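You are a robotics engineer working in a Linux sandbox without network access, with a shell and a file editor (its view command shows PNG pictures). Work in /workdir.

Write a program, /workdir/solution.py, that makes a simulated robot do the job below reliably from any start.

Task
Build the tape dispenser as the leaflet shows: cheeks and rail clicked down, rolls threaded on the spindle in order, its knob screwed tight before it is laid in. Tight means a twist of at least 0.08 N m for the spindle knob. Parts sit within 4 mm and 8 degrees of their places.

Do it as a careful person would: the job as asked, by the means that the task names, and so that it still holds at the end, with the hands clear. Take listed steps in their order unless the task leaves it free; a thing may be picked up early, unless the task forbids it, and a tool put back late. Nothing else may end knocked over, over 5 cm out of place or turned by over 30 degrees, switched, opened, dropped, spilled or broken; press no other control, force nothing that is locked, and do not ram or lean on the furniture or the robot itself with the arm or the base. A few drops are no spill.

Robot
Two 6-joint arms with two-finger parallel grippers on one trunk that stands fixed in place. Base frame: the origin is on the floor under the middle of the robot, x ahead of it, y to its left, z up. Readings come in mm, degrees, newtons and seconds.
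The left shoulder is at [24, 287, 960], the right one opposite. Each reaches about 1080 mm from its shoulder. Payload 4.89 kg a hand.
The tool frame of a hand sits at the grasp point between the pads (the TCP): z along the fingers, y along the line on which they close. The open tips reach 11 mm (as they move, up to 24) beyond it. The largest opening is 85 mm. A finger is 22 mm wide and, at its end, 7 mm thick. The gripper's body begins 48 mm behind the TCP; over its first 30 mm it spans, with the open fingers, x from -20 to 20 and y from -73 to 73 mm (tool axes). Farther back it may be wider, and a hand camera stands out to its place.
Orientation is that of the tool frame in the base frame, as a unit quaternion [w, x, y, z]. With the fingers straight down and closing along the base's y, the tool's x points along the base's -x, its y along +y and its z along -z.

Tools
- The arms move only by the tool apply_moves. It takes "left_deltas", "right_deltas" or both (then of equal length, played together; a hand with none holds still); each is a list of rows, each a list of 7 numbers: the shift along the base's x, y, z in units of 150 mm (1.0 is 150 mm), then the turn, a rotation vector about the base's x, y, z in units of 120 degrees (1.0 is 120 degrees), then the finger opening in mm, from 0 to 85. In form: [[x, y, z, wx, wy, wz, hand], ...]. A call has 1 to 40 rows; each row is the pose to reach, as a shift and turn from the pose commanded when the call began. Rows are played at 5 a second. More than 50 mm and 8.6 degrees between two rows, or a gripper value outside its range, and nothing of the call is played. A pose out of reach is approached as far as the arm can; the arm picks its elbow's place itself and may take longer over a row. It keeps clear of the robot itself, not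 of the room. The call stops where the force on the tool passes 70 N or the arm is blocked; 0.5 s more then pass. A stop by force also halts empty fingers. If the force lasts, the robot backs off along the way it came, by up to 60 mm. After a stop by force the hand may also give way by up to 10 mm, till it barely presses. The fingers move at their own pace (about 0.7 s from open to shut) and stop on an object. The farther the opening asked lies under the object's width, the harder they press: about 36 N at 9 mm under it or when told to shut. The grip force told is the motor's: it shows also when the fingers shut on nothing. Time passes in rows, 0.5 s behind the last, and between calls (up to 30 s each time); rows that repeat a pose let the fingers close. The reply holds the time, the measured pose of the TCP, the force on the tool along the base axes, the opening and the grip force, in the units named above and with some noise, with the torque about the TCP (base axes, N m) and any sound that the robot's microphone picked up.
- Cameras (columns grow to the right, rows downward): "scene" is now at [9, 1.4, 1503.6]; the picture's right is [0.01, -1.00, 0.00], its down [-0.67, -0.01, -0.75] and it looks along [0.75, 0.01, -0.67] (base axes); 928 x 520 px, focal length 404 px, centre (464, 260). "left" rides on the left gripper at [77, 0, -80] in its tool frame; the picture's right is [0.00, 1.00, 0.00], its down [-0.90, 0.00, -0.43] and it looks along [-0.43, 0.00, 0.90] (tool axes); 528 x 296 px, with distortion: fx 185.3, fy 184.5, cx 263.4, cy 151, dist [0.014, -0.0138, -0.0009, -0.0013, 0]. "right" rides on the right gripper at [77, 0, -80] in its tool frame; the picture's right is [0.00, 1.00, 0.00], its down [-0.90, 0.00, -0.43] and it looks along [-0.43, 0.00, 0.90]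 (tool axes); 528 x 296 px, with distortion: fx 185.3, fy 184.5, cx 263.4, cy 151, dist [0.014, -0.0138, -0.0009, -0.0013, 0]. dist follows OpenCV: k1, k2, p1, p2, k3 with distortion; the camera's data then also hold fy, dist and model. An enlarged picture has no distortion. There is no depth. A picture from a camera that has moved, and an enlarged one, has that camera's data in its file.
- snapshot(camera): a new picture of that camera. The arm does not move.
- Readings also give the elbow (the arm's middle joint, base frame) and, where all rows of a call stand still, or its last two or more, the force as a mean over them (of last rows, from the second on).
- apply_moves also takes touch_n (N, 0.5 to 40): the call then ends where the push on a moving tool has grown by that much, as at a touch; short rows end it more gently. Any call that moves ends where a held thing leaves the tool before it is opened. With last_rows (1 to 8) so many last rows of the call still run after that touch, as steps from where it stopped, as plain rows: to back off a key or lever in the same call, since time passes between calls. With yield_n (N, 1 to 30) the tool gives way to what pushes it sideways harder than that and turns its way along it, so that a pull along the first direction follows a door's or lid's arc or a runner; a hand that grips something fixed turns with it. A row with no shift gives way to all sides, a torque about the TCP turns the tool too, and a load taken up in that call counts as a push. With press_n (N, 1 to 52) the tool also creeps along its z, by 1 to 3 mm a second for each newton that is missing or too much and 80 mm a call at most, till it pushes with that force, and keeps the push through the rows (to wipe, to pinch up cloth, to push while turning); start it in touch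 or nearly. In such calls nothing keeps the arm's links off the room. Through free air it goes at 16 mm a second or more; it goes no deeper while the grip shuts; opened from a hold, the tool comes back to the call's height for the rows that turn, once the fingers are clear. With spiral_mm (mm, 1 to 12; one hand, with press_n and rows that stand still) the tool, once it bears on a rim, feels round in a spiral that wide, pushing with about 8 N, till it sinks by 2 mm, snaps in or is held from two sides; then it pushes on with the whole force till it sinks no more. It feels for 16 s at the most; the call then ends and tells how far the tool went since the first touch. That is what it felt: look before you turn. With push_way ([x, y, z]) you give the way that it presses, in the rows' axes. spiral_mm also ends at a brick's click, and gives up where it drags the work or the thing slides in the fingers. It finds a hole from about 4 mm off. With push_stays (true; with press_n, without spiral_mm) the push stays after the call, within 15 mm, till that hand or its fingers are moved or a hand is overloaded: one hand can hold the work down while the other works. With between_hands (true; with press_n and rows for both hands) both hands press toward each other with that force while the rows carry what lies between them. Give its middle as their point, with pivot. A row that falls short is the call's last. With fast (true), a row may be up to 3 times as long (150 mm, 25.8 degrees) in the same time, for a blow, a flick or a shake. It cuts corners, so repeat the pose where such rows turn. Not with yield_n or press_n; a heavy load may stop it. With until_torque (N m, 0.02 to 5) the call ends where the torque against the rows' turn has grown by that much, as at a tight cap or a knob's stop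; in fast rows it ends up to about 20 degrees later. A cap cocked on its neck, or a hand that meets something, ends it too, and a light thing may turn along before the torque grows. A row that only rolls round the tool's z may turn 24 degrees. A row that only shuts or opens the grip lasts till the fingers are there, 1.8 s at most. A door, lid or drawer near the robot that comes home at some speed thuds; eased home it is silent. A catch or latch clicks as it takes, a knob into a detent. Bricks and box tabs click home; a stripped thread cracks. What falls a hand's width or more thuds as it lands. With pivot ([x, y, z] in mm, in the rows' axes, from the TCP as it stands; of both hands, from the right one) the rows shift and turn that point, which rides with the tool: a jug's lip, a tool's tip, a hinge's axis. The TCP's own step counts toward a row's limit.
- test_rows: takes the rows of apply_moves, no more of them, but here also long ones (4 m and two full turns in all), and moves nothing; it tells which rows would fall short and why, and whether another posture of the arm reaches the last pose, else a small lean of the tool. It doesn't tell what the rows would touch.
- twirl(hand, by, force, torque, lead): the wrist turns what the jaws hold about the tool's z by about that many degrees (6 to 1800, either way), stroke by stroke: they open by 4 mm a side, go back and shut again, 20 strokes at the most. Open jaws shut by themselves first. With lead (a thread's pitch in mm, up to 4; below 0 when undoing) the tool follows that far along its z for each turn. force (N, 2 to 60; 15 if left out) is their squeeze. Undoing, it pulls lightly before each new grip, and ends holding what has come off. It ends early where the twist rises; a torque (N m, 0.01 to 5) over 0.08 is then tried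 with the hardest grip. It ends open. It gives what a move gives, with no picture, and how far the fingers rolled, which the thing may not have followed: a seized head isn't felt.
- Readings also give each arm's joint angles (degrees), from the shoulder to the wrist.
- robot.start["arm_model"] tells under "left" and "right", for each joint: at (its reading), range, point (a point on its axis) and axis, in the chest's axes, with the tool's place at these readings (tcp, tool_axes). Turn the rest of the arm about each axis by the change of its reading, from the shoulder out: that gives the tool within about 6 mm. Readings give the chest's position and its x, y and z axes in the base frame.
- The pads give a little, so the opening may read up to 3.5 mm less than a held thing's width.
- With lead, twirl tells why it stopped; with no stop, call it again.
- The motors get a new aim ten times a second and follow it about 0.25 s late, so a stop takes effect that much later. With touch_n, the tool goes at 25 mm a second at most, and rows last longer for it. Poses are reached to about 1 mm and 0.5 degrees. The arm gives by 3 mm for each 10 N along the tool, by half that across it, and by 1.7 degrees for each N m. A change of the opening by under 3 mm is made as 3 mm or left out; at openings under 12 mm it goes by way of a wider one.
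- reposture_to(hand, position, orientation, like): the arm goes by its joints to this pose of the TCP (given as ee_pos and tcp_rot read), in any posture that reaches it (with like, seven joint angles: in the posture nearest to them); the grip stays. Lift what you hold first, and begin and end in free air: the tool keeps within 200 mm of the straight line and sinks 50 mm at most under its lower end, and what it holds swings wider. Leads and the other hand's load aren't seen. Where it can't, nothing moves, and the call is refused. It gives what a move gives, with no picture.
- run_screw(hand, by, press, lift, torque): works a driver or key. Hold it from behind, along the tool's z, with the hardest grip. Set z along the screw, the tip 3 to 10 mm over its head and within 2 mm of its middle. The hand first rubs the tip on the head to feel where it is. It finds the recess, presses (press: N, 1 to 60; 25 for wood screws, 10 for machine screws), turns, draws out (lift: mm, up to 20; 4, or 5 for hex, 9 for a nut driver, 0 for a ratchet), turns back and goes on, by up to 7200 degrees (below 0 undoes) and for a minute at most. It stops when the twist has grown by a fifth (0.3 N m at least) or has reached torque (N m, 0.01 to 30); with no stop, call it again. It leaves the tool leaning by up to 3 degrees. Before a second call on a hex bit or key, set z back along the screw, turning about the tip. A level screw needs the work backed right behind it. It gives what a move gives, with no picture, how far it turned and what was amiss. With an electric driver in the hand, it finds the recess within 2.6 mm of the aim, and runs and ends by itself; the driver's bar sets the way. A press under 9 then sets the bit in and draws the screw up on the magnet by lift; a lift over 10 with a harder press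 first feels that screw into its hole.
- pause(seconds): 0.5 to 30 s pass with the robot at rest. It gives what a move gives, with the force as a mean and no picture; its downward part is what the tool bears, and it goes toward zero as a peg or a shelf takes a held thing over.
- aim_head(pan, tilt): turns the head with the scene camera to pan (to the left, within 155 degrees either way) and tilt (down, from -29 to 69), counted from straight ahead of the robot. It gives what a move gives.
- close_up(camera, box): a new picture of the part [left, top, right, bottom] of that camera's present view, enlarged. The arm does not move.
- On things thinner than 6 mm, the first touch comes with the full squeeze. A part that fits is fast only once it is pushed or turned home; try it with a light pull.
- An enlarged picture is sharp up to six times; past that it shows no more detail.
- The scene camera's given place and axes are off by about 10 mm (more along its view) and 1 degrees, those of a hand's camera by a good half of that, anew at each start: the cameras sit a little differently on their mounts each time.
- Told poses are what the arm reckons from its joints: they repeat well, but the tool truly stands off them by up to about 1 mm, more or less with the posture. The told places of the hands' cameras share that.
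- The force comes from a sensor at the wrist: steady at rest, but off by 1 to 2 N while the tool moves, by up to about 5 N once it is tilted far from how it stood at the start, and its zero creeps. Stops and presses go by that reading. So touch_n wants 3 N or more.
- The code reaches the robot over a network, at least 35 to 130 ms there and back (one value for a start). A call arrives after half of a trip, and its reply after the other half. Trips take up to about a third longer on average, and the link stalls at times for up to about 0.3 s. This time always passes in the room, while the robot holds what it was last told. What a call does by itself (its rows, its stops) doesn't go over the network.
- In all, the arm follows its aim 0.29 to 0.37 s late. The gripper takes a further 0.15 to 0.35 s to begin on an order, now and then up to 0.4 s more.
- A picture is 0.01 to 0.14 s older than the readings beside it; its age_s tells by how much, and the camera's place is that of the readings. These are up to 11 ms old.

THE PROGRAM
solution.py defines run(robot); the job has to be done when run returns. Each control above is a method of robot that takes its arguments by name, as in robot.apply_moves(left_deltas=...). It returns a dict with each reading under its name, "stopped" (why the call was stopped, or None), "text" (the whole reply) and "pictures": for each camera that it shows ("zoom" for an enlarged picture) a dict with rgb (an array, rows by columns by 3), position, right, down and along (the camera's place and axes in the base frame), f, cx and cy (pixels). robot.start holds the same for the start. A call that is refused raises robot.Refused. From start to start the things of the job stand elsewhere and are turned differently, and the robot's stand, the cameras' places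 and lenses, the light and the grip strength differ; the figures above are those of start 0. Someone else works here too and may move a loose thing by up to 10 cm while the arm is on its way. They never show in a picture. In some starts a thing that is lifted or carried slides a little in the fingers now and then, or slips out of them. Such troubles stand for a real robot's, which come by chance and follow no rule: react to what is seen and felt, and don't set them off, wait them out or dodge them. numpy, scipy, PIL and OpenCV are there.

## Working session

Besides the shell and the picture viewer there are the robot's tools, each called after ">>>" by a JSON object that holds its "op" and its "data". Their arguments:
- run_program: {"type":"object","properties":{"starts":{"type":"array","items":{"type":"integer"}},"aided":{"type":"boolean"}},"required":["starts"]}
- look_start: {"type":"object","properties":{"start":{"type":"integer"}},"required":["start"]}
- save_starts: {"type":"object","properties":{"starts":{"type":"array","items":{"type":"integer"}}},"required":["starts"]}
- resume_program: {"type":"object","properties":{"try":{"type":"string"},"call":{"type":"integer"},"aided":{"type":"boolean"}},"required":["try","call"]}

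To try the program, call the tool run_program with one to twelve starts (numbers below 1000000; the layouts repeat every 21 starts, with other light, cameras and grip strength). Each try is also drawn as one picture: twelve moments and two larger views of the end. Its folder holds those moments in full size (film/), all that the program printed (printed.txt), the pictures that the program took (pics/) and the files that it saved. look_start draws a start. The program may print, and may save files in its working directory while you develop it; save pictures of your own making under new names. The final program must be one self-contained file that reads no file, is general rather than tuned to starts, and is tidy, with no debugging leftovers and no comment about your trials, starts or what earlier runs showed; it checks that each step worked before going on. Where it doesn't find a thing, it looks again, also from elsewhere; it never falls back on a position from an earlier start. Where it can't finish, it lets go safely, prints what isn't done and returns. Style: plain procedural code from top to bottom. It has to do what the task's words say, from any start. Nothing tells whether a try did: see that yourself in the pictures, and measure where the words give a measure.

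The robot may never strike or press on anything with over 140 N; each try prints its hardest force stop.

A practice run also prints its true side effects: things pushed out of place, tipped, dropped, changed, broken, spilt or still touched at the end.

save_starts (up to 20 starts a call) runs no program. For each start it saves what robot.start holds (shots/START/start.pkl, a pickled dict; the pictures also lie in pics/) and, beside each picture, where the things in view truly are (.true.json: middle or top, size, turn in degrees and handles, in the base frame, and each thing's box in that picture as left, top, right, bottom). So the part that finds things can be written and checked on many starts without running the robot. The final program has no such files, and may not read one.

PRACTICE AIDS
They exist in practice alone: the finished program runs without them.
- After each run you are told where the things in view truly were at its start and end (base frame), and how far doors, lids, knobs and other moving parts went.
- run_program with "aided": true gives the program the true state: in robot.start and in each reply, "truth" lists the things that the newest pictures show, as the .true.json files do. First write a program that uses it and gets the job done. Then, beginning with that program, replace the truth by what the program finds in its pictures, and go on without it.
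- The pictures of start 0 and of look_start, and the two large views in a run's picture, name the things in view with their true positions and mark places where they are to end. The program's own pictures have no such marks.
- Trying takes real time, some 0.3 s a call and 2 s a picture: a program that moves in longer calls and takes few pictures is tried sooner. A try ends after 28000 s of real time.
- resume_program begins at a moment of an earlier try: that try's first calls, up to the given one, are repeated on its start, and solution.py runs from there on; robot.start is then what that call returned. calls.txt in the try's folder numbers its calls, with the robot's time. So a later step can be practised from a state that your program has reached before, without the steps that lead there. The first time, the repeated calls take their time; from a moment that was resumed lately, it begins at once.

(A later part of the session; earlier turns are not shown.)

```bash
cd /workdir; cat src/50_vision* src/55_search*
```

```text
# ---------------------------------------------------------------- pictures

PICTURE_SIZE = {"scene": (928, 520), "left": (528, 296), "right": (528, 296)}
FLAT = np.eye(6)[:, [0, 1, 5]]
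RISING = np.eye(6)[:, [2]]
FREE = np.eye(6)


def told_pose(picture):
    told = shift(*picture["position"])
    told[:3, :3] = Rotation.from_matrix(np.column_stack([picture[axis] for axis in ("right", "down", "along")])).as_matrix()
    return told


def whole_view(job, camera):
    """What a camera would see now: its pose and lens, and the robot and its loads in front of it."""
    lens = job.lenses[camera]
    arms = [robot_balls(hand, job.tool[hand], job.opening[hand]) for hand in HANDS]
    return SimpleNamespace(camera=camera, told=told_pose(lens) if camera == "scene" else job.tool[camera] @ HAND_CAMERA,
                           f=lens["f"], centre=np.array([lens["cx"], lens["cy"]]), size=np.array(PICTURE_SIZE[camera]),
                           balls=np.vstack([np.column_stack([middles[0], radii]) for middles, radii in arms]),
                           loads={load.name: job.tool[hand] @ load.grip for hand, load in job.load.items() if load})


def as_view(job, camera, picture):
    view = whole_view(job, camera)
    view.told, view.f, view.centre = told_pose(picture), picture["f"], np.array([picture["cx"], picture["cy"]])
    view.rgb, view.maps = np.asarray(picture["rgb"], np.float32), {}
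    view.size = np.array(view.rgb.shape[1::-1])
    return view


def eye_of(job, view):
    return view.told @ job.mounts[view.camera]


def project(view, eye, points):
    """Pixels and depths of points."""
    local = (points - eye[:3, 3]) @ eye[:3, :3]
    depth = np.maximum(local[..., 2], 1.0)
    return view.centre + view.f * local[..., :2] / depth[..., None], depth


def in_picture(view, pixels, border=2):
    return np.all((pixels > border) & (pixels < view.size - 1 - border), -1)


def sample(image, pixels):
    """An image's values at rows of pixels."""
    pixels = np.asarray(pixels, np.float32)
    return cv2.remap(image, pixels[..., 0], pixels[..., 1], cv2.INTER_LINEAR, borderMode=cv2.BORDER_REPLICATE)


def close_up(job, camera, points):
    """An enlarged picture that holds these points."""
    whole = whole_view(job, camera)
    size = whole.size
    pixels = np.clip(project(whole, eye_of(job, whole), points)[0], 0, size)
    half = size / 2 * np.clip((np.ptp(pixels, axis=0) / size).max(), 1 / 6, 0.98)
    middle = np.clip((pixels.min(0) + pixels.max(0)) / 2, half + 1, size - half - 1)
    reply = job.robot.close_up(camera=camera, box=np.append(middle - half, middle + half).tolist())
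    return as_view(job, camera, reply["pictures"]["zoom"])


def picture_of(job, camera, kind, pose, margin):
    points = place(pose, skin(kind, 9.0)[0])
    return close_up(job, camera, np.vstack([points + margin * way for way in (X, -X, Y, -Y)]))


# ---------------------------------------------------------------- fitting a shape to the edges in a picture

def edges_of(kind, pose, eye, spacing):
    """Points on a thing's edges and round outlines, with their directions, in the thing's frame."""
    points, ways = [], []
    for solid in SHAPES[kind]:
        sides = list(zip(solid.outline, np.roll(solid.outline, -1, 0)))
        if solid.round:
            x, y, _ = place(inverse(pose @ solid.frame), eye[:3, 3])
            rings = [ring(radius, height, spacing) for radius, height in solid.outline if radius > 0]
            pieces = [(circle, unit(np.cross(Z, circle))) for circle in rings]
            lines = []
            for ((radius, low), (upper, high)), sign in product(sides, (-1, 1)):
                if 0 < radius == upper < np.hypot(x, y) and low < high:
                    angle = np.arctan2(y, x) + sign * np.arccos(radius / np.hypot(x, y))
                    lines.append([(radius * np.cos(angle), radius * np.sin(angle), z) for z in (low, high)])
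        else:
            heights, pieces = (solid.low[2], solid.high[2]), []
            lines = [((*start, z), (*end, z)) for start, end in sides for z in heights]
            lines += [[(*corner, z) for z in heights] for corner in solid.outline]
        for start, end in lines:
            line = along_line(start, end, spacing)
            pieces.append((line, np.tile(unit(np.subtract(end, start)), (len(line), 1))))
        points += [place(solid.frame, piece) for piece, _ in pieces]
        ways += [way @ solid.frame[:3, :3].T for _, way in pieces]
    return np.vstack(points), np.vstack(ways)


def hidden_by(kind, pose, eye, points):
    """Which points a thing hides from the camera."""
    rays, hidden = unit(eye[:3, 3] - points), np.zeros(len(points), bool)
    for index, solid in enumerate(SHAPES[kind]):
        frame = inverse(pose @ solid.frame)
        starts, ways = place(frame, points), rays @ frame[:3, :3].T + 1e-9
        bounds = np.sort([(solid.low - starts) / ways, (solid.high - starts) / ways], 0)
        enter, leave = np.maximum(bounds[0].max(1), 0.0), bounds[1].min(1)
        crossing = np.flatnonzero((leave > enter + 0.5) & ~hidden)
        if not len(crossing):
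            continue
        lengths = np.linspace(enter[crossing], leave[crossing], 26, axis=1)[:, 1:-1, None]
        inner = (starts[crossing, None] + lengths * ways[crossing, None]).reshape(-1, 3)
        flat = np.column_stack([np.hypot(*inner[:, :2].T), inner[:, 2]]) if solid.round else inner[:, :2]
        hidden[crossing] = (outline_distance(solid.outline, flat, solid.round) < -0.03).reshape(-1, 24).any(1)
    return hidden


def behind_robot(view, eye, points):
    balls = view.balls[np.linalg.norm(view.balls[:, :3] - eye[:3, 3], axis=1) > view.balls[:, 3] + 12]
    rays, towards = points - eye[:3, 3], balls[:, :3] - eye[:3, 3]
    lengths = np.linalg.norm(rays, axis=1, keepdims=True)
    ahead = (rays / lengths) @ towards.T
    return np.any(((towards ** 2).sum(1) - ahead ** 2 < balls[:, 3] ** 2) & (ahead > 0) & (ahead < lengths), 1)


def in_sight(job, view, name, pose, points):
    """Which points of a thing show in a picture: not hidden by itself, by another thing or by the robot."""
    eye = eye_of(job, view)
    seen = in_picture(view, project(view, eye, points)[0]) & ~behind_robot(view, eye, points)
    for other, at in {**job.things, **view.loads, name: pose}.items():
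        if kind_of(other) not in ("table", "wall"):
            seen[seen] = ~hidden_by(kind_of(other), at, eye, points[seen])
    return seen


def smoothed(view, blur):
    key = ("smooth", round(blur, 1))
    if key not in view.maps:
        view.maps[key] = cv2.GaussianBlur(np.log(view.rgb + 40), (0, 0), key[1])
    return view.maps[key]


def edges_across(job, view, name, pose, reach):
    """For each model edge point in sight: the picture's edges on a line across it, up to `reach` mm either way."""
    kind, eye = kind_of(name), eye_of(job, view)
    local, ways = edges_of(kind, pose, eye, max(2.0, np.ptp(bounds_of(kind), axis=0).max() / 70))
    seen = in_sight(job, view, name, pose, place(pose, local))
    local, ways = local[seen], ways[seen] @ pose[:3, :3].T
    if len(local) < 12:
        return None
    points = place(pose, local)
    pixels, depth = project(view, eye, points)
    along = unit(project(view, eye, points + 0.1 * ways)[0] - pixels)
    normals, scale = along[:, ::-1] * [1, -1], view.f / depth
    pitch = max(0.5, reach * np.median(scale) / 24)
    offsets = pitch * np.arange(-26, 27)
    image = smoothed(view, max(0.7, pitch, 0.12 * np.median(scale)))
    lines = pixels[:, None] + offsets[:, None] * normals[:, None]
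    half = np.maximum(0.7 * scale, 1.5)[:, None, None] * along[:, None]
    colours = np.mean([sample(image, lines + share * half) for share in (-1, -0.5, 0, 0.5, 1)], 0)
    slope = np.linalg.norm(colours[:, 2:] - colours[:, :-2], axis=2)
    before, here, after = slope[:, :-2], slope[:, 1:-1], slope[:, 2:]
    fine = (before - after) / np.minimum(before - 2 * here + after, -1e-9) / 2
    usual = max(0.5 * np.median(slope.max(1)), 0.02)
    strength = np.where((here > before) & (here >= after), here ** 2 / (here ** 2 + usual ** 2), 0)
    return SimpleNamespace(view=view, local=local, pixels=pixels, normals=normals, scale=scale, strength=strength,
                           pitch=pitch, offsets=offsets[2:-2] + pitch * np.clip(fine, -0.5, 0.5))


def match(found, moved, width):
    """The offset of the picture's edge that lies nearest to each moved model point, and the trust in it."""
    width = np.maximum(width * found.scale, 0.9)[:, None]
    weights = found.strength * np.exp(-0.5 * ((found.offsets - moved[:, None]) / width) ** 2)
    sharp = weights ** 2 + 1e-12
    return (sharp * found.offsets).sum(1) / sharp.sum(1), weights.max(1)


def likeliest_change(sightings, reach):
    """Of many small changes of a thing's pose, the one that brings most of its edges onto edges of the pictures."""
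    rates = np.vstack([found.rates / found.scale[:, None] for found in sightings])
    trials = np.random.default_rng(0).uniform(-1, 1, (200 * rates.shape[1] ** 2, rates.shape[1]))
    trials[0] = 0
    changes = trials * np.minimum(0.55 * reach / np.sqrt(np.mean(rates ** 2, 0) + 1e-9), 2.5 * reach)
    scores = -0.015 * len(rates) * (trials ** 2).sum(1)
    for found in sightings:
        steps = np.arange(-27, 28)
        trusts = np.array([match(found, np.full(len(found.rates), step * found.pitch), reach / 6)[1] for step in steps])
        moved = np.clip(np.round(changes @ found.rates.T / found.pitch), -27, 27).astype(int) + 27
        scores += trusts[moved, np.arange(len(found.rates))].sum(1)
    return changes[scores.argmax()]


def fit(job, views, name, pose, reach, freedom=FLAT):
    """Moves a thing's model onto the pictures' edges. The columns of `freedom` are the shifts and turns
    about its middle, along the base axes, that it may make. Also tells what share of its edges were found."""
    for reach in np.maximum([reach, reach / 2.5, reach / 6], 1.5):
        middle = place(pose, middle_of(kind_of(name)))
        sightings = [found for found in (edges_across(job, view, name, pose, reach) for view in views) if found]
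        if not sightings:
            return SimpleNamespace(pose=pose, support=0.0, sightings=[])
        for found in sightings:
            eye, points = eye_of(job, found.view), place(pose, found.local)
            moves = [place(nudge(0.01 * way), points - middle) + middle for way in freedom.T]
            found.rates = np.column_stack([100 * ((project(found.view, eye, move)[0] - found.pixels)
                                                  * found.normals).sum(1) for move in moves])
        change = likeliest_change(sightings, reach)
        for width in np.geomspace(reach / 4, max(reach / 8, 0.3), 5):
            normal, pull = np.eye(len(change)) * 0.5 / reach ** 2, np.zeros(len(change))
            for found in sightings:
                found.aim, found.trust = match(found, found.rates @ change, width)
                weighted = found.rates.T * found.trust / (found.scale ** 2 + 4)
                normal, pull = normal + weighted @ found.rates, pull + weighted @ found.aim
            change = np.linalg.solve(normal, pull)
        pose = shift(*middle) @ nudge(freedom @ change) @ shift(*-middle) @ pose
    support = np.concatenate([match(found, found.rates @ change, 0.4 * reach)[1] for found in sightings]).mean()
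    return SimpleNamespace(pose=pose, support=support, sightings=sightings)


# ---------------------------------------------------------------- searching a picture for a thing

# hue, its spread and the least saturation
WOOD = (36, 11, 0.22)
ANY_COLOUR = (0, 180, 0.15)
TINTS = {"base": (17, 8, 0.3), "roll pink": (340, 22, 0.1), "roll orange": (26, 9, 0.25), "roll yellow": (49, 9, 0.2),
         "roll green": (112, 24, 0.15), "roll teal": (174, 20, 0.15), "roll purple": (282, 22, 0.15)}


def blocked_by_robot(job, view):
    if "robot" not in view.maps:
        mask = np.zeros(view.rgb.shape[:2], np.uint8)
        pixels, depths = project(view, eye_of(job, view), view.balls[:, :3])
        for pixel, depth, radius in zip(pixels, depths, view.balls[:, 3]):
            if depth > radius + 25:
                cv2.circle(mask, np.round(pixel).astype(int).tolist(), int(radius * view.f / depth + 1), 1, -1)
        view.maps["robot"] = mask > 0
    return view.maps["robot"]


def edge_field(job, view, blur):
    """Per pixel, how surely an edge runs close by, as a vector at twice the angle of the edge's normal."""
    key = ("edges", round(blur))
    if key not in view.maps:
        blur = max(key[1], 1)
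        fine = max(0.7, blur / 3)
        dy, dx = np.gradient(smoothed(view, fine), axis=(0, 1))
        tensor = np.dstack([(dx * dx - dy * dy).sum(2), (2 * dx * dy).sum(2), (dx * dx + dy * dy).sum(2)])
        tensor[blocked_by_robot(job, view)] = 0
        tensor = cv2.GaussianBlur(tensor, (0, 0), blur)
        view.maps[key] = tensor[..., :2] / (tensor[..., 2:] + 0.006 / (fine * blur))
    return view.maps[key]


def on_table(job, view, height=0.0):
    """Per pixel, where its ray meets the level of the table, in the table's frame."""
    eye = inverse(job.things["table"]) @ eye_of(job, view)
    rows, columns = np.indices(view.rgb.shape[:2], np.float32)
    rays = np.dstack([(columns - view.centre[0]) / view.f, (rows - view.centre[1]) / view.f, np.ones_like(rows)])
    rays = rays @ eye[:3, :3].T
    return eye[:3, 3] + rays * ((height - eye[2, 3]) / np.minimum(rays[..., 2:], -1e-3))


def over_table(points, inset):
    """For points in the table's frame: whether they are that far within its edges."""
    return np.all(np.abs(points[..., :2]) < bounds_of("table")[1, :2] - inset, -1)


def colours(job, view):
    """Hue, saturation and brightness, with the bare table taken as white."""
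    if "colours" not in view.maps:
        rgb = cv2.GaussianBlur(view.rgb, (0, 0), 1.0) + 4
        white = np.full(3, np.percentile(rgb, 90))
        if "table" in job.things:
            top = rgb[over_table(on_table(job, view), 20) & ~blocked_by_robot(job, view)][::7]
            if len(top) > 500:
                greyness = top.min(1) / top.max(1)
                white = np.median(top[greyness >= np.percentile(greyness, 60)], 0)
        view.maps["colours"] = cv2.split(cv2.cvtColor((rgb / white).astype(np.float32), cv2.COLOR_RGB2HSV))
    return view.maps["colours"]


def ramp(values, none, full):
    return np.clip((values - none) / (full - none), 0, 1)


def hue_gap(hue, other):
    return np.abs((hue - other + 180) % 360 - 180)


def likeness(job, view, name):
    """Per pixel, how well its colour suits a thing, from 0 to 1."""
    if name not in view.maps:
        hue, saturation, brightness = colours(job, view)
        if kind_of(name) in ("table", "leaflet"):
            like = ramp(saturation, 0.4, 0.1) * ramp(brightness, 0.1, 0.25)
        elif name == "knob":
            like = ramp(brightness, 0.65, 0.3) * ramp(saturation, 0.5, 0.35)
        else:
            middle, spread, least = TINTS.get(name, WOOD)
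            like = ramp(hue_gap(hue, middle), 2 * spread, spread) * ramp(saturation, least / 2.5, least)
        view.maps[name] = np.where(blocked_by_robot(job, view), 0.3, like).astype(np.float32)
    return view.maps[name]


def probes(kind, pose, eye):
    """Where to test a picture for a thing: points on its visible edges with their directions, points that
    show its colour, and points just beside its outline."""
    size = np.ptp(bounds_of(kind), axis=0).max()
    local, ways = edges_of(kind, pose, eye, max(6.0, size / 22))
    edges, ways = place(pose, local), ways @ pose[:3, :3].T
    seen = ~hidden_by(kind, pose, eye, edges)
    edges, ways = edges[seen], ways[seen]
    points, coloured = skin(kind, max(7.0, size // 12))
    inner = place(pose, np.random.default_rng(0).permutation(points[coloured])[:120])
    aside = max(5.0, size / 25) * unit(np.cross(ways, edges - eye[:3, 3]))
    outer = np.vstack([edges + aside, edges - aside])
    outer = outer[~hidden_by(kind, pose, eye, outer + size * unit(outer - eye[:3, 3]))]
    return edges, ways, inner[~hidden_by(kind, pose, eye, inner)], outer


def sample_moved(image, view, eye, points, moves):
    """An image's values at some points, with a row for each move of them all; zero beyond the picture."""
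    lens = eye[:3, :3] @ np.array([[view.f, 0, 0], [0, view.f, 0], [*view.centre, 1]])
    x, y, z = np.float32(moves @ lens).T[:, :, None] + np.float32((points - eye[:3, 3]) @ lens).T[:, None]
    z = np.maximum(z, 1)
    return cv2.remap(image, x / z, y / z, cv2.INTER_LINEAR)


def rate_poses(job, view, name, rests, spots, grain):
    """Rates each resting pose at each spot by the edges and colours that the picture shows there."""
    kind, eye = kind_of(name), eye_of(job, view)
    distance = np.median(project(view, eye, spots)[1])
    field, like = edge_field(job, view, 0.6 * grain * view.f / distance), likeness(job, view, name)
    ratings = np.zeros((len(spots), len(rests)))
    span = max(150, distance / 3, np.ptp(bounds_of(kind), axis=0).max())
    groups = np.unique((spots - spots.min(0)) // span, axis=0, return_inverse=True)[1].ravel()
    for group in range(groups.max() + 1):
        centre = spots[groups == group].mean(0)
        moves = spots[groups == group] - centre
        for index, rest in enumerate(rests):
            edges, ways, inner, outer = probes(kind, shift(*centre) @ rest, eye)
            if min(len(edges), len(inner), len(outer)) == 0:
                continue
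            dx, dy = unit(project(view, eye, edges + ways)[0] - project(view, eye, edges)[0]).T
            wanted = np.column_stack([dy * dy - dx * dx, -2 * dx * dy]).ravel() / len(edges)
            agreement = np.einsum("ij,j", sample_moved(field, view, eye, edges, moves).reshape(len(moves), -1),
                                  np.float32(wanted))
            inner, outer = [sample_moved(like, view, eye, points, moves).mean(1) for points in (inner, outer)]
            ratings[groups == group, index] = agreement + 0.7 * (inner - outer)
    return ratings


def colour_merit(job, view, name, pose):
    """How much more a thing's place shows its colour than the picture around it does. Glare on it counts little."""
    eye = eye_of(job, view)
    inner, outer = [project(view, eye, points[in_sight(job, view, name, pose, points)])[0][None]
                    for points in probes(kind_of(name), pose, eye)[2:]]
    if min(inner.shape[1], outer.shape[1]) < 8:
        return 0.0
    like, glare = likeness(job, view, name), ramp(sample(view.rgb, inner).min(2), 205, 230)
    return max(np.average(sample(like, inner), weights=1 - 0.8 * glare) - 0.7 * sample(like, outer).mean(), 0.0)


def appraise(job, view, name, pose, reach, freedom=FLAT):
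    found = fit(job, [view], name, pose, reach, freedom)
    found.merit = found.support * colour_merit(job, view, name, found.pose)
    return found


def search(job, view, name, rests, spots, grain, count, freedom=FLAT):
    """Fits a thing at the few best rated places; the best fit comes first."""
    finds = []
    ratings = rate_poses(job, view, name, rests, spots, grain) if len(spots) else np.zeros((1, 1))
    while len(finds) < count and ratings.max() > 0.25:
        spot, rest = np.unravel_index(ratings.argmax(), ratings.shape)
        finds.append(appraise(job, view, name, shift(*spots[spot]) @ rests[rest], 1.5 * grain, freedom))
        alike = apart(np.array(rests), rests[rest])[1] < 25
        ratings[np.ix_(np.linalg.norm(spots - spots[spot], axis=1) < 5 * grain, alike)] = 0
    return sorted(finds, key=lambda found: -found.merit)


def grid(xs, ys, step, height=0.0):
    xs, ys = np.meshgrid(np.arange(xs[0], xs[1] + 1, step), np.arange(ys[0], ys[1] + 1, step))
    return np.column_stack([xs.ravel(), ys.ravel(), np.full(xs.size, height)])


def settled(kind, way):
    """A thing turned a given way, resting on a level surface with its middle over the origin."""
    return shift(*-place(way, middle_of(kind))[:2], -lowest_of(kind, way)) @ way


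def resting_poses(kind, toppled):
    """The poses in which a thing can rest: as it is handed out, or all others."""
    step = int(np.clip(800 / np.ptp(bounds_of(kind), axis=0).max(), 5, 15))
    return [turn(Z, yaw) @ settled(kind, way) for way, span in (RESTS[kind][1:] if toppled else RESTS[kind][:1])
            for yaw in range(0, span, step)]


def askew_poses(kind):
    """Poses all round, for a thing that has come to rest on or against another one."""
    turns = Rotation.random(300 if SHAPES[kind][0].round else 1500, 0).as_rotvec(degrees=True)
    return [settled(kind, way) for way in map(turn, turns) if kind != "roll" or way[2, 2] > 0]


def covered(job, view, margin, but=()):
    """The pixels that known things cover, each grown by a margin; some solids may be left out."""
    eye, mask = eye_of(job, view), np.zeros(view.rgb.shape[:2], np.uint8)
    for name, pose in job.things.items():
        for solid in SHAPES[kind_of(name)] if name not in ("table", "wall") else []:
            corners = place(pose @ solid.frame, list(product(*zip(solid.low - margin, solid.high + margin))))
            pixels, depths = project(view, eye, corners)
            if depths.min() > 20 and not any(solid is other for other in but):
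                cv2.fillConvexPoly(mask, cv2.convexHull(np.round(pixels).astype(np.int32)), 1)
    return mask > 0


def colour_at(job, view, like, spots, rise):
    """How much of a colour shows round each spot, at some height; none for spots off the picture or the table."""
    pixels, depths = project(view, eye_of(job, view), spots + rise * Z)
    window = int(44 * view.f / np.median(depths)) | 1
    valid = in_picture(view, pixels) & over_table(place(inverse(job.things["table"]), spots), -35)
    return sample(cv2.blur(like, (window, window)), pixels[:, None])[:, 0] * valid


def likely_spots(job, view, name, spots, rise):
    """The spots that are not taken by another thing, and where a thing's colour shows."""
    spots = spots[colour_at(job, view, likeness(job, view, name), spots, rise) > 0.1]
    for other, pose in job.things.items():
        if other not in (name, "table", "wall"):
            spots = spots[distance_to(kind_of(other), pose, spots + 8 * Z) > 5]
    return spots


def stray_spots(job, view, name, spots):
    """The spots with the most of a thing's colour that no known thing accounts for."""
    like = likeness(job, view, name) * ~covered(job, view, 0, SHAPES["base"][:2]) * ~blocked_by_robot(job, view)
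    amount = colour_at(job, view, like, spots, 15)
    return spots[np.argsort(-amount)[:min(np.sum(amount > 0.08), 250)]]
```

```bash
cd /workdir; cat src/60_look*
```

```text
# ---------------------------------------------------------------- finding things

DOWN = turn(Y, 180)
SURE, PLAIN = 0.2, 0.27


def table_height(job):
    return job.things["table"][2, 3]


def find_furniture(job):
    """Finds the table with the wall behind it and the leaflets on it. Returns their edges in the picture."""
    view = as_view(job, "scene", job.robot.snapshot(camera="scene")["pictures"]["scene"])
    spots = grid((400, 1300), (-700, 900), 25, TABLE_HEIGHT)
    finds = search(job, view, "table", [turn(Z, yaw) for yaw in range(-75, 76, 3)], spots, 25, 1)
    if not finds:
        raise Setback("no table is in sight")
    table = job.things["table"] = job.things["wall"] = finds[0].pose
    for hand in HANDS:
        park(job, hand)
    view = as_view(job, "scene", job.robot.snapshot(camera="scene")["pictures"]["scene"])
    square = shift(*-table[:3, 3]) @ table
    spots, sightings = place(table, grid((-150, 200), (-800, 800), 10)), []
    for name in LEAFLETS:
        finds = search(job, view, name, [square @ turn(Z, yaw) for yaw in range(-12, 13, 4)], spots, 10, 4)
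        if not finds:
            raise Setback("the leaflets are not in sight")
        job.things[name] = finds[0].pose
        sightings += [(name, found) for found in finds[0].sightings]
        spots = spots[np.linalg.norm(spots - finds[0].pose[:3, 3], axis=1) > 400]
    sideways = np.mean([place(inverse(table), job.things[name][:3, 3])[1] for name in LEAFLETS])
    job.things["table"] = job.things["wall"] = table @ shift(0, sideways, 0)
    return view, sightings


def find_table_edges(job, view):
    """Settles where the table ends; this takes a head camera whose mount is known."""
    table = job.things["table"]
    rests = [shift(*-table[:3, 3]) @ table @ turn(Z, yaw) for yaw in np.arange(-2.5, 2.6, 0.5)]
    for found in search(job, view, "table", rests, place(table, grid((-66, 66), (-42, 42), 6)), 6, 1):
        job.things["table"] = job.things["wall"] = found.pose


def table_pictures(job):
    """Close-ups from the head, each with the spots on its third of the table."""
    pictures = []
    for middle in (-460, 0, 460):
        corners = list(product((-330, 300), (middle - 300, middle + 300), (0, 60)))
        view = close_up(job, "scene", place(job.things["table"], corners))
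        pictures.append((view, place(job.things["table"], grid((-320, 300), (middle - 240, middle + 240), 4))))
    return pictures


def resting_finds(job, name, pictures, toppled=False):
    """Places on the table where pictures, each given with the spots to try, may show a part; the likeliest first."""
    rests, finds = resting_poses(kind_of(name), toppled), []
    for view, spots in pictures if rests else []:
        spots = likely_spots(job, view, name, spots, place(rests[0], middle_of(kind_of(name)))[2] + 4)
        finds += search(job, view, name, rests, spots, 4, 4)
    return sorted(finds, key=lambda found: -found.merit)


def spots_round(point, radius, height):
    spots = grid((-radius, radius), (-radius, radius), 4)
    return spots[np.linalg.norm(spots, axis=1) <= radius] + [*point[:2], height]


def centre_of(job, name):
    return place(job.things[name], middle_of(kind_of(name)))


def map_clutter(job, view):
    """Maps whatever else stands on the table, as far as its outline in the picture could reach."""
    _, saturation, brightness = colours(job, view)
    contrast = np.linalg.norm(np.gradient(smoothed(view, 1.0), axis=(0, 1)), axis=(0, 3))
    odd = ((saturation > 0.3) | (contrast > 0.12)) & over_table(on_table(job, view), 25)
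    odd = ndimage.binary_opening(ndimage.binary_closing(odd & ~covered(job, view, 9)), iterations=2)
    odd = ndimage.binary_dilation(odd, iterations=2) | blocked_by_robot(job, view)
    cells = np.moveaxis(np.indices((100, 175, 30)), 0, -1) * CLUTTER_CELL + CLUTTER_CORNER
    pixels = project(view, eye_of(job, view), place(job.things["table"], cells))[0]
    taken = sample(odd.astype(np.float32), pixels.reshape(100, -1, 2)).reshape(cells.shape[:3]) > 0.5
    taken = np.logical_and.accumulate(taken & over_table(cells, 25) & (cells[..., 2] < 125), axis=2)
    job.clutter = (ndimage.distance_transform_edt(~taken) - 0.5) * CLUTTER_CELL if taken.any() else None


def looking_poses(point, distances, pitches):
    """Tool poses from which the hand's camera sees a point clear of the fingers."""
    return np.array([shift(*point) @ turn(Z, yaw) @ turn(Y, pitch) @ DOWN @ shift(-15, 0, -distance)
                     for yaw, pitch, distance in product(range(0, 360, 15), pitches, distances)])


def go_and_look(job, points, rate, distances=(170, 240, 320)):
    """Takes the empty hand that can best see some points there, and returns a picture of them or None.
    `rate` tells how good a view would be, below zero for useless."""
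    poses, options = looking_poses(points.mean(0), distances, range(-60, 61, 15)), []
    for hand in [hand for hand in HANDS if not job.load[hand]]:
        joints = joints_for(hand, poses)
        effort = np.abs(joints - joints_for(hand, job.tool[hand])).sum(1) / 3000
        easy = [index for index in np.argsort(effort) if joint_room(joints[index]) > 8]
        easy = np.array(easy, int)[clearance(job, hand, poses[easy], 85) > 45]
        for index in easy[::len(easy) // 40 + 1]:
            worth = rate(whole_view(supposing(job, tool={hand: poses[index]}), hand))
            options += [(worth - effort[index] + waver(job), hand, poses[index])] if worth > 0 else []
    if not options:
        return None
    _, hand, pose = max(options, key=lambda option: option[0])
    park(job, OTHER[hand])
    travel(job, hand, pose)
    return close_up(job, hand, points)


def find_again(job, name, view, radius, twist):
    """Looks for a thing near its known place, turned by at most `twist`; None if it isn't there."""
    pose, middle = job.things[name], centre_of(job, name) * [1, 1, 0]
    rests = [turn(Z, yaw) @ shift(*-middle) @ pose for yaw in np.arange(-twist, twist + 1, 5)]
    finds = search(job, view, name, rests, spots_round(middle, radius, 0), 4, 2) + [appraise(job, view, name, pose, 4)]
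    best = max(finds, key=lambda found: (found.merit + found.support / 4) * (1 - apart(found.pose, pose)[0] / 150))
    trace("again", name, view.camera, round(best.support, 2), round(best.merit, 2))
    return best if best.support > 0.4 or best.support > 0.27 and best.merit > SURE / 2 else None


def find_in(job, view, name):
    """Notes where a hand's picture shows a thing, and returns how far that is from where it was thought to be."""
    before = centre_of(job, name)
    is_round = SHAPES[kind_of(name)][0].round and abs(job.things[name][2, 2]) > 0.9
    found = find_again(job, name, view, 24, 0 if is_round else 5)
    keep(job, name, view, job.things[name], found.pose if found else job.things[name])
    if found is None:
        job.last_seen[name] = before
        raise Setback(f"the {name} is not where it was")
    job.things[name] = found.pose
    trace("look", name, np.round(centre_of(job, name) - before, 1)[:2], round(found.merit, 2))
    return np.linalg.norm(centre_of(job, name) - before)


def look_again(job, hand, name):
    return find_in(job, picture_of(job, hand, kind_of(name), job.things[name], 20), name)


def rail_holes_down(job):
    """Looks at one of the rail's two narrow sides, and turns its pose so that the holes are on its underside."""
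    pose = job.things["rail"]
    flip = shift(z=24) @ turn(Y, 180)
    sides = [pose, pose @ flip]
    line = along_line((-45, 0, -0.1), (45, 0, -0.1), 0.5)

    def sight(view, side):
        facing = unit(side[:3, 3] - eye_of(job, view)[:3, 3]) @ side[:3, 2]
        return min(facing, 0.7) * in_sight(job, view, "rail", pose, place(side, line[::8])).mean() - 0.25

    view = go_and_look(job, points_round(centre_of(job, "rail"), 65),
                       lambda view: max(sight(view, side) for side in sides), (110, 170, 250))
    if view is None:
        return False
    side = max(sides, key=lambda side: sight(view, side))
    find_in(job, view, "rail")
    side = job.things["rail"] @ inverse(pose) @ side
    job.things["rail"] = side if shows_holes(job, view, side) else side @ flip
    park(job, view.camera)
    return True


def shows_holes(job, view, side):
    """Whether the underside of the rail, in a given pose, has two narrow dark spots as far apart as its pegs."""
    spots = grid((-54, 54), (-2, 2), 1, -0.1)
    pixels = project(view, eye_of(job, view), place(side, spots))[0]
    brightness = sample(view.rgb, pixels.reshape(5, -1, 2)).sum(2) + 10
    brightness = ndimage.uniform_filter(brightness, 3)
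    darkness = (brightness / ndimage.grey_closing(brightness, (1, 11))).min(0)
    trace("holes", np.round(np.min(np.maximum(darkness[:-60], darkness[60:])), 2))
    return np.maximum(darkness[:-60], darkness[60:]).min() < 0.72


def right_way_round(job, views, pose):
    """The base's outline suits two poses; in the true one the pale pegs show against its dark top."""
    pegs, paleness = np.array([(x, y, BASE_TOP + z) for x, y in PEGS for z in (5, 8)]), []
    for way in (pose, pose @ turn(Z, 180)):
        paleness.append(sum(sample(smoothed(view, 0.7), project(view, eye_of(job, view), place(way, pegs))[0][None]).sum()
                            for view in views))
    return pose @ turn(Z, 180 * np.argmax(paleness))


def adjust_cameras(job, sightings, widths):
    """Finds how the cameras sit on their mounts, together with the table's height and the places of the things
    that they saw. `sightings` holds pairs of a thing's name and its edges in one picture; a sighting that
    misses by more than the width of a round counts for little in that round."""
    cameras, names = list(job.mounts), sorted({name for name, _ in sightings})
    leeway = np.concatenate([[6, 6, 8, 0.7, 0.7, 0.7] * len(cameras), [30, 30, 5] * len(names), [10]])

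    def unpack(values):
        moves = values[6 * len(cameras):-1].reshape(-1, 3)
        return ({camera: job.mounts[camera] @ nudge(six) for camera, six in zip(cameras, values[:18].reshape(-1, 6))},
                {name: shift(x, y, values[-1]) @ job.things[name] @ turn(job.things[name][2, :3], yaw)
                 for name, (x, y, yaw) in zip(names, moves)})

    def misses(values):
        mounts, poses = unpack(values)
        parts = []
        for name, found in sightings:
            eye = found.view.told @ mounts[found.view.camera]
            moved = project(found.view, eye, place(poses[name], found.local))[0] - found.pixels
            parts.append(((moved * found.normals).sum(1) - found.aim) * found.trust / np.hypot(found.scale, 1.7))
        return parts

    def weighted(values, weights):
        return np.concatenate([values / leeway] + [weight * miss for weight, miss in zip(weights, misses(values))])

    values = np.zeros(len(leeway))
    for width in widths:
        weights = [np.sqrt(200 / len(miss)) / (1 + np.mean(miss ** 2) / width ** 2) for miss in misses(values)]
        values = least_squares(weighted, values, loss="soft_l1", x_scale=leeway, max_nfev=8, args=[weights]).x
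    job.mounts, poses = unpack(values)
    job.things = {name: poses.get(name, shift(z=values[-1]) @ pose) for name, pose in job.things.items()}
    for view in [job.overview] + [found.view for _, found in sightings]:
        view.maps.clear()


def calibrate(job, sightings):
    """Looks at a few parts from several sides with each hand, to learn how the three cameras sit."""
    parts = [name for name in PARTS if name in job.things]
    middle = np.median([centre_of(job, name) for name in parts], 0)
    targets = sorted([name for name in parts if name not in ("knob", "roll pink")],
                     key=lambda name: np.linalg.norm(centre_of(job, name) - middle))[:4]
    views, radius = [], 70
    for hand in HANDS:
        poses = np.concatenate([looking_poses(middle - [back, 0, 0], (200, 260), (-30, 0, 30)) for back in (0, 90)])
        poses = poses[(poses[:, 2, 3] > table_height(job) + 190) & (joint_room(joints_for(hand, poses)) > 10)]
        poses = poses[clearance(job, hand, poses, 85) > 60]
        if len(poses) < 4:
            raise Setback(f"the {hand} hand finds no places to look from")
        chosen = [poses[apart(poses, DOWN)[1].argmin()]]
        while len(chosen) < 4:
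            chosen.append(poses[np.min([apart(poses, pose)[1] for pose in chosen], 0).argmax()])
        for pose in chosen[:1] + sorted(chosen[1:], key=lambda pose: -abs(joints_for(hand, pose)[0, 5])):
            travel(job, hand, pose)
            views.append(close_up(job, hand, np.array([centre_of(job, name) + radius * way
                                                       for name in targets for way in (X, -X, Y, -Y)])))
        park(job, hand)
    rising = np.eye(6)[:, [0, 1, 2, 5]]
    for radius, widths in ((60, (12, 6, 3, 1.5, 0.7)), (8, (1.5, 0.7, 0.4))):
        close = []
        for view, name in product(views, [name for name in PARTS if name in job.things]):
            if in_picture(view, project(view, eye_of(job, view), centre_of(job, name))[0], 20):
                found = find_again(job, name, view, radius, 0)
                close += [(name, edges) for edges in fit(job, [view], name, found.pose, 4, rising).sightings] if found else []
        trace(len(close))
        adjust_cameras(job, sightings + close, widths)


def share_in_sight(job, view, name, focus=None):
    """How much of the side that a thing turns to the camera is not hidden; with a focus, what is near it counts most."""
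    edges = probes(kind_of(name), job.things[name], eye_of(job, view))[0]
    weights = None if focus is None else np.exp(-np.linalg.norm(edges - focus, axis=1) / 30)
    return np.average(in_sight(job, view, name, job.things[name], edges), weights=weights)


def points_round(point, radius):
    return np.vstack([point + ring(radius, height, radius) for height in (0, 40)])


def any_finds(job, name, view, spots):
    """How a picture may show a part that was dropped: on the table, over its seat, or askew on something else.
    Each pose comes with the changes that it allows and with a weight."""
    flat = resting_finds(job, name, [(view, spots)])[:2] + resting_finds(job, name, [(view, spots)], True)[:2]
    finds = [(found, FLAT, 1.15) for found in flat]
    host, seat = job.seats.get(name, (None, None))
    if host in job.things:
        over = [appraise(job, view, name, raised(job.things[host] @ seat, rise), 7, RISING) for rise in range(0, 111, 10)]
        finds.append((max(over, key=lambda found: found.merit), FREE, 1.1))
    if name != "base":
        askew = search(job, view, name, askew_poses(kind_of(name)), stray_spots(job, view, name, spots), 5, 16, FREE)
        finds += [(found, FREE, 1.0) for found in askew[:6]]
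    return [find for find in finds if find[0].merit > SURE / 2]


def has_room(job, name, pose):
    """Whether a part could be at a pose: over the table, and not in the place of another thing. A part that
    rests as it is handed out may itself have been taken for clutter."""
    kind, others = kind_of(name), without(job, [name])
    if abs(pose[2, :3] @ RESTS[kind][0][0][2, :3]) > 0.999:
        others.clutter = None
    sunk = room_at(others, place(pose, skin(kind, 9.0)[0]), ("table", "wall")) < -1.5
    return lowest_of(kind, pose) > table_height(job) - 4 and sunk.mean() < 0.15


def identify(job, name, view, spots):
    """Looks for a part in a hand's picture, however it lies, and makes sure of it from a second side."""
    finds = any_finds(job, name, view, spots)
    if not finds:
        return
    likeliest = max(finds, key=lambda find: find[0].merit * find[2])[0].pose
    trial, middle = supposing(job, things={name: likeliest}), place(likeliest, middle_of(kind_of(name)))

    def novelty(other):
        sides = np.linalg.norm(unit(other.told[:3, 3] - middle) - unit(view.told[:3, 3] - middle))
        return min(sides, 0.7) * share_in_sight(trial, other, name) - np.linalg.norm(other.told[:3, 3] - middle) / 3000

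    views = [view, go_and_look(job, points_round(middle, 60 + np.ptp(bounds_of(kind_of(name)), axis=0).max() / 2), novelty)]
    views, most = [view for view in views if view], SURE * 0.8
    for first, freedom, weight in finds:
        ray = view.told[:3, 3] - place(first.pose, middle_of(kind_of(name)))
        starts = [shift(*rise * ray / ray[2]) @ first.pose for rise in ((0, 9, 18, 27) if freedom is FREE else [0])]
        found = max([fit(job, views, name, start, 10, freedom) for start in starts], key=lambda found: found.support)
        found = fit(job, views, name, found.pose, 4, freedom)
        merit = weight * found.support * np.mean([colour_merit(job, view, name, found.pose) for view in views])
        trace("candidate", name, weight, round(found.support, 2), round(merit, 2), np.round(place(found.pose, middle_of(kind_of(name)))), np.round(found.pose[2, :3], 2))
        if merit > most and has_room(job, name, found.pose):
            job.things[name], most = right_way_round(job, views, found.pose) if name == "base" else found.pose, merit
    keep(job, name, views[0], likeliest, job.things.get(name, likeliest), views[1:])


def hunt(job, name, leads):
    """Looks for a part with the hands' cameras: at some leads, then all over the table. The hands keep above it."""
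    table, seen = job.things["table"], []
    middle = np.median([centre_of(job, other) for other in PARTS if other in job.things] + leads, 0)
    points = place(table, grid((-220, 20), (-500, 100), 200))
    for point in [*leads, *leads[:1], *points[np.argsort(np.linalg.norm(points - middle, axis=1))]]:
        spots = spots_round(point, 150, table_height(job))
        unseen = spots[over_table(place(inverse(table), spots), 0)][::40] + 12 * Z
        for view in seen:
            unseen = unseen[~in_sight(job, view, "table", table, unseen)]
        job.headroom = bounds_of(kind_of(name))[1, 2]
        view = len(unseen) > 3 and go_and_look(job, points_round(point, 150),
                                               lambda view: in_sight(job, view, "table", table, unseen).mean())
        if view:
            seen.append(view)
            identify(job, name, view, spots)
        if name in job.things:
            break
    for hand in HANDS:
        park(job, hand)
    job.headroom = 0.0


def retrieve(job, name, pictures):
    """Finds a part whose place isn't known. One that was dropped, or missed from close by, may lie in any way."""
    finds = resting_finds(job, name, pictures)[:1]
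    if finds and finds[0].merit > PLAIN and name not in job.last_seen:
        views = [edges.view for edges in finds[0].sightings]
        job.things[name] = right_way_round(job, views, finds[0].pose) if name == "base" else finds[0].pose
    else:
        finds = sorted(finds + resting_finds(job, name, pictures, True)[:1], key=lambda found: -found.merit)
        leads = [place(found.pose, middle_of(kind_of(name))) for found in finds if found.merit > SURE]
        leads.insert(int(bool(finds) and finds[0].merit > PLAIN), job.last_seen.get(name))
        hunt(job, name, [np.append(lead[:2], table_height(job)) for lead in leads if lead is not None])
    trace("found", name, name in job.things and np.round(job.things[name][:3, 3]), finds and round(finds[0].merit, 2))
    if name in job.things:
        job.last_seen.pop(name, None)


def take_stock(job):
    """Checks from the head that the loose parts lie where they were, and looks for those that don't."""
    for hand in HANDS:
        park(job, hand)
    pictures, job.headroom = table_pictures(job), 0.0
    for name in job.last_seen:
        job.things.pop(name, None)
    for name in list(job.last_seen):
        retrieve(job, name, pictures)
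    for name in [name for name in job.loose if name in job.things]:
        view = max([view for view, _ in pictures], key=lambda view: share_in_sight(job, view, name))
        found = find_again(job, name, view, 4, 0)
        if (not found or apart(found.pose, job.things[name])[0] > 8) and share_in_sight(job, view, name) > 0.7:
            trace("gone", name)
            del job.things[name]
    for name in job.loose:
        if name not in job.things and name not in job.last_seen:
            retrieve(job, name, pictures)


def survey(job):
    """Finds all that the job needs, and learns how the cameras sit."""
    job.things, job.mounts = {}, {camera: np.eye(4) for camera in PICTURE_SIZE}
    for hand in HANDS:
        follow(job, hand, arc(hand, job.tool[hand], arm_at(hand, PARKED)[0][0], None), 45.0)
    job.overview, sightings = find_furniture(job)
    pictures = table_pictures(job)
    for name in PARTS:
        found = next(iter(resting_finds(job, name, pictures)), None)
        trace(name, found and '%.2f/%.2f' % (found.support, found.merit))
        if found and (found.merit > SURE or found.merit > SURE / 2 and found.support > 0.3):
            if name == "base":
                view = found.sightings[0].view
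                found = fit(job, [view], name, right_way_round(job, [view], found.pose), 3)
            job.things[name] = found.pose
            sightings += [(name, edges) for edges in found.sightings]
    calibrate(job, sightings)
    find_table_edges(job, job.overview)
    map_clutter(job, job.overview)
    for name in [name for name in PARTS if name not in job.things]:
        retrieve(job, name, pictures)
        map_clutter(job, job.overview)
```

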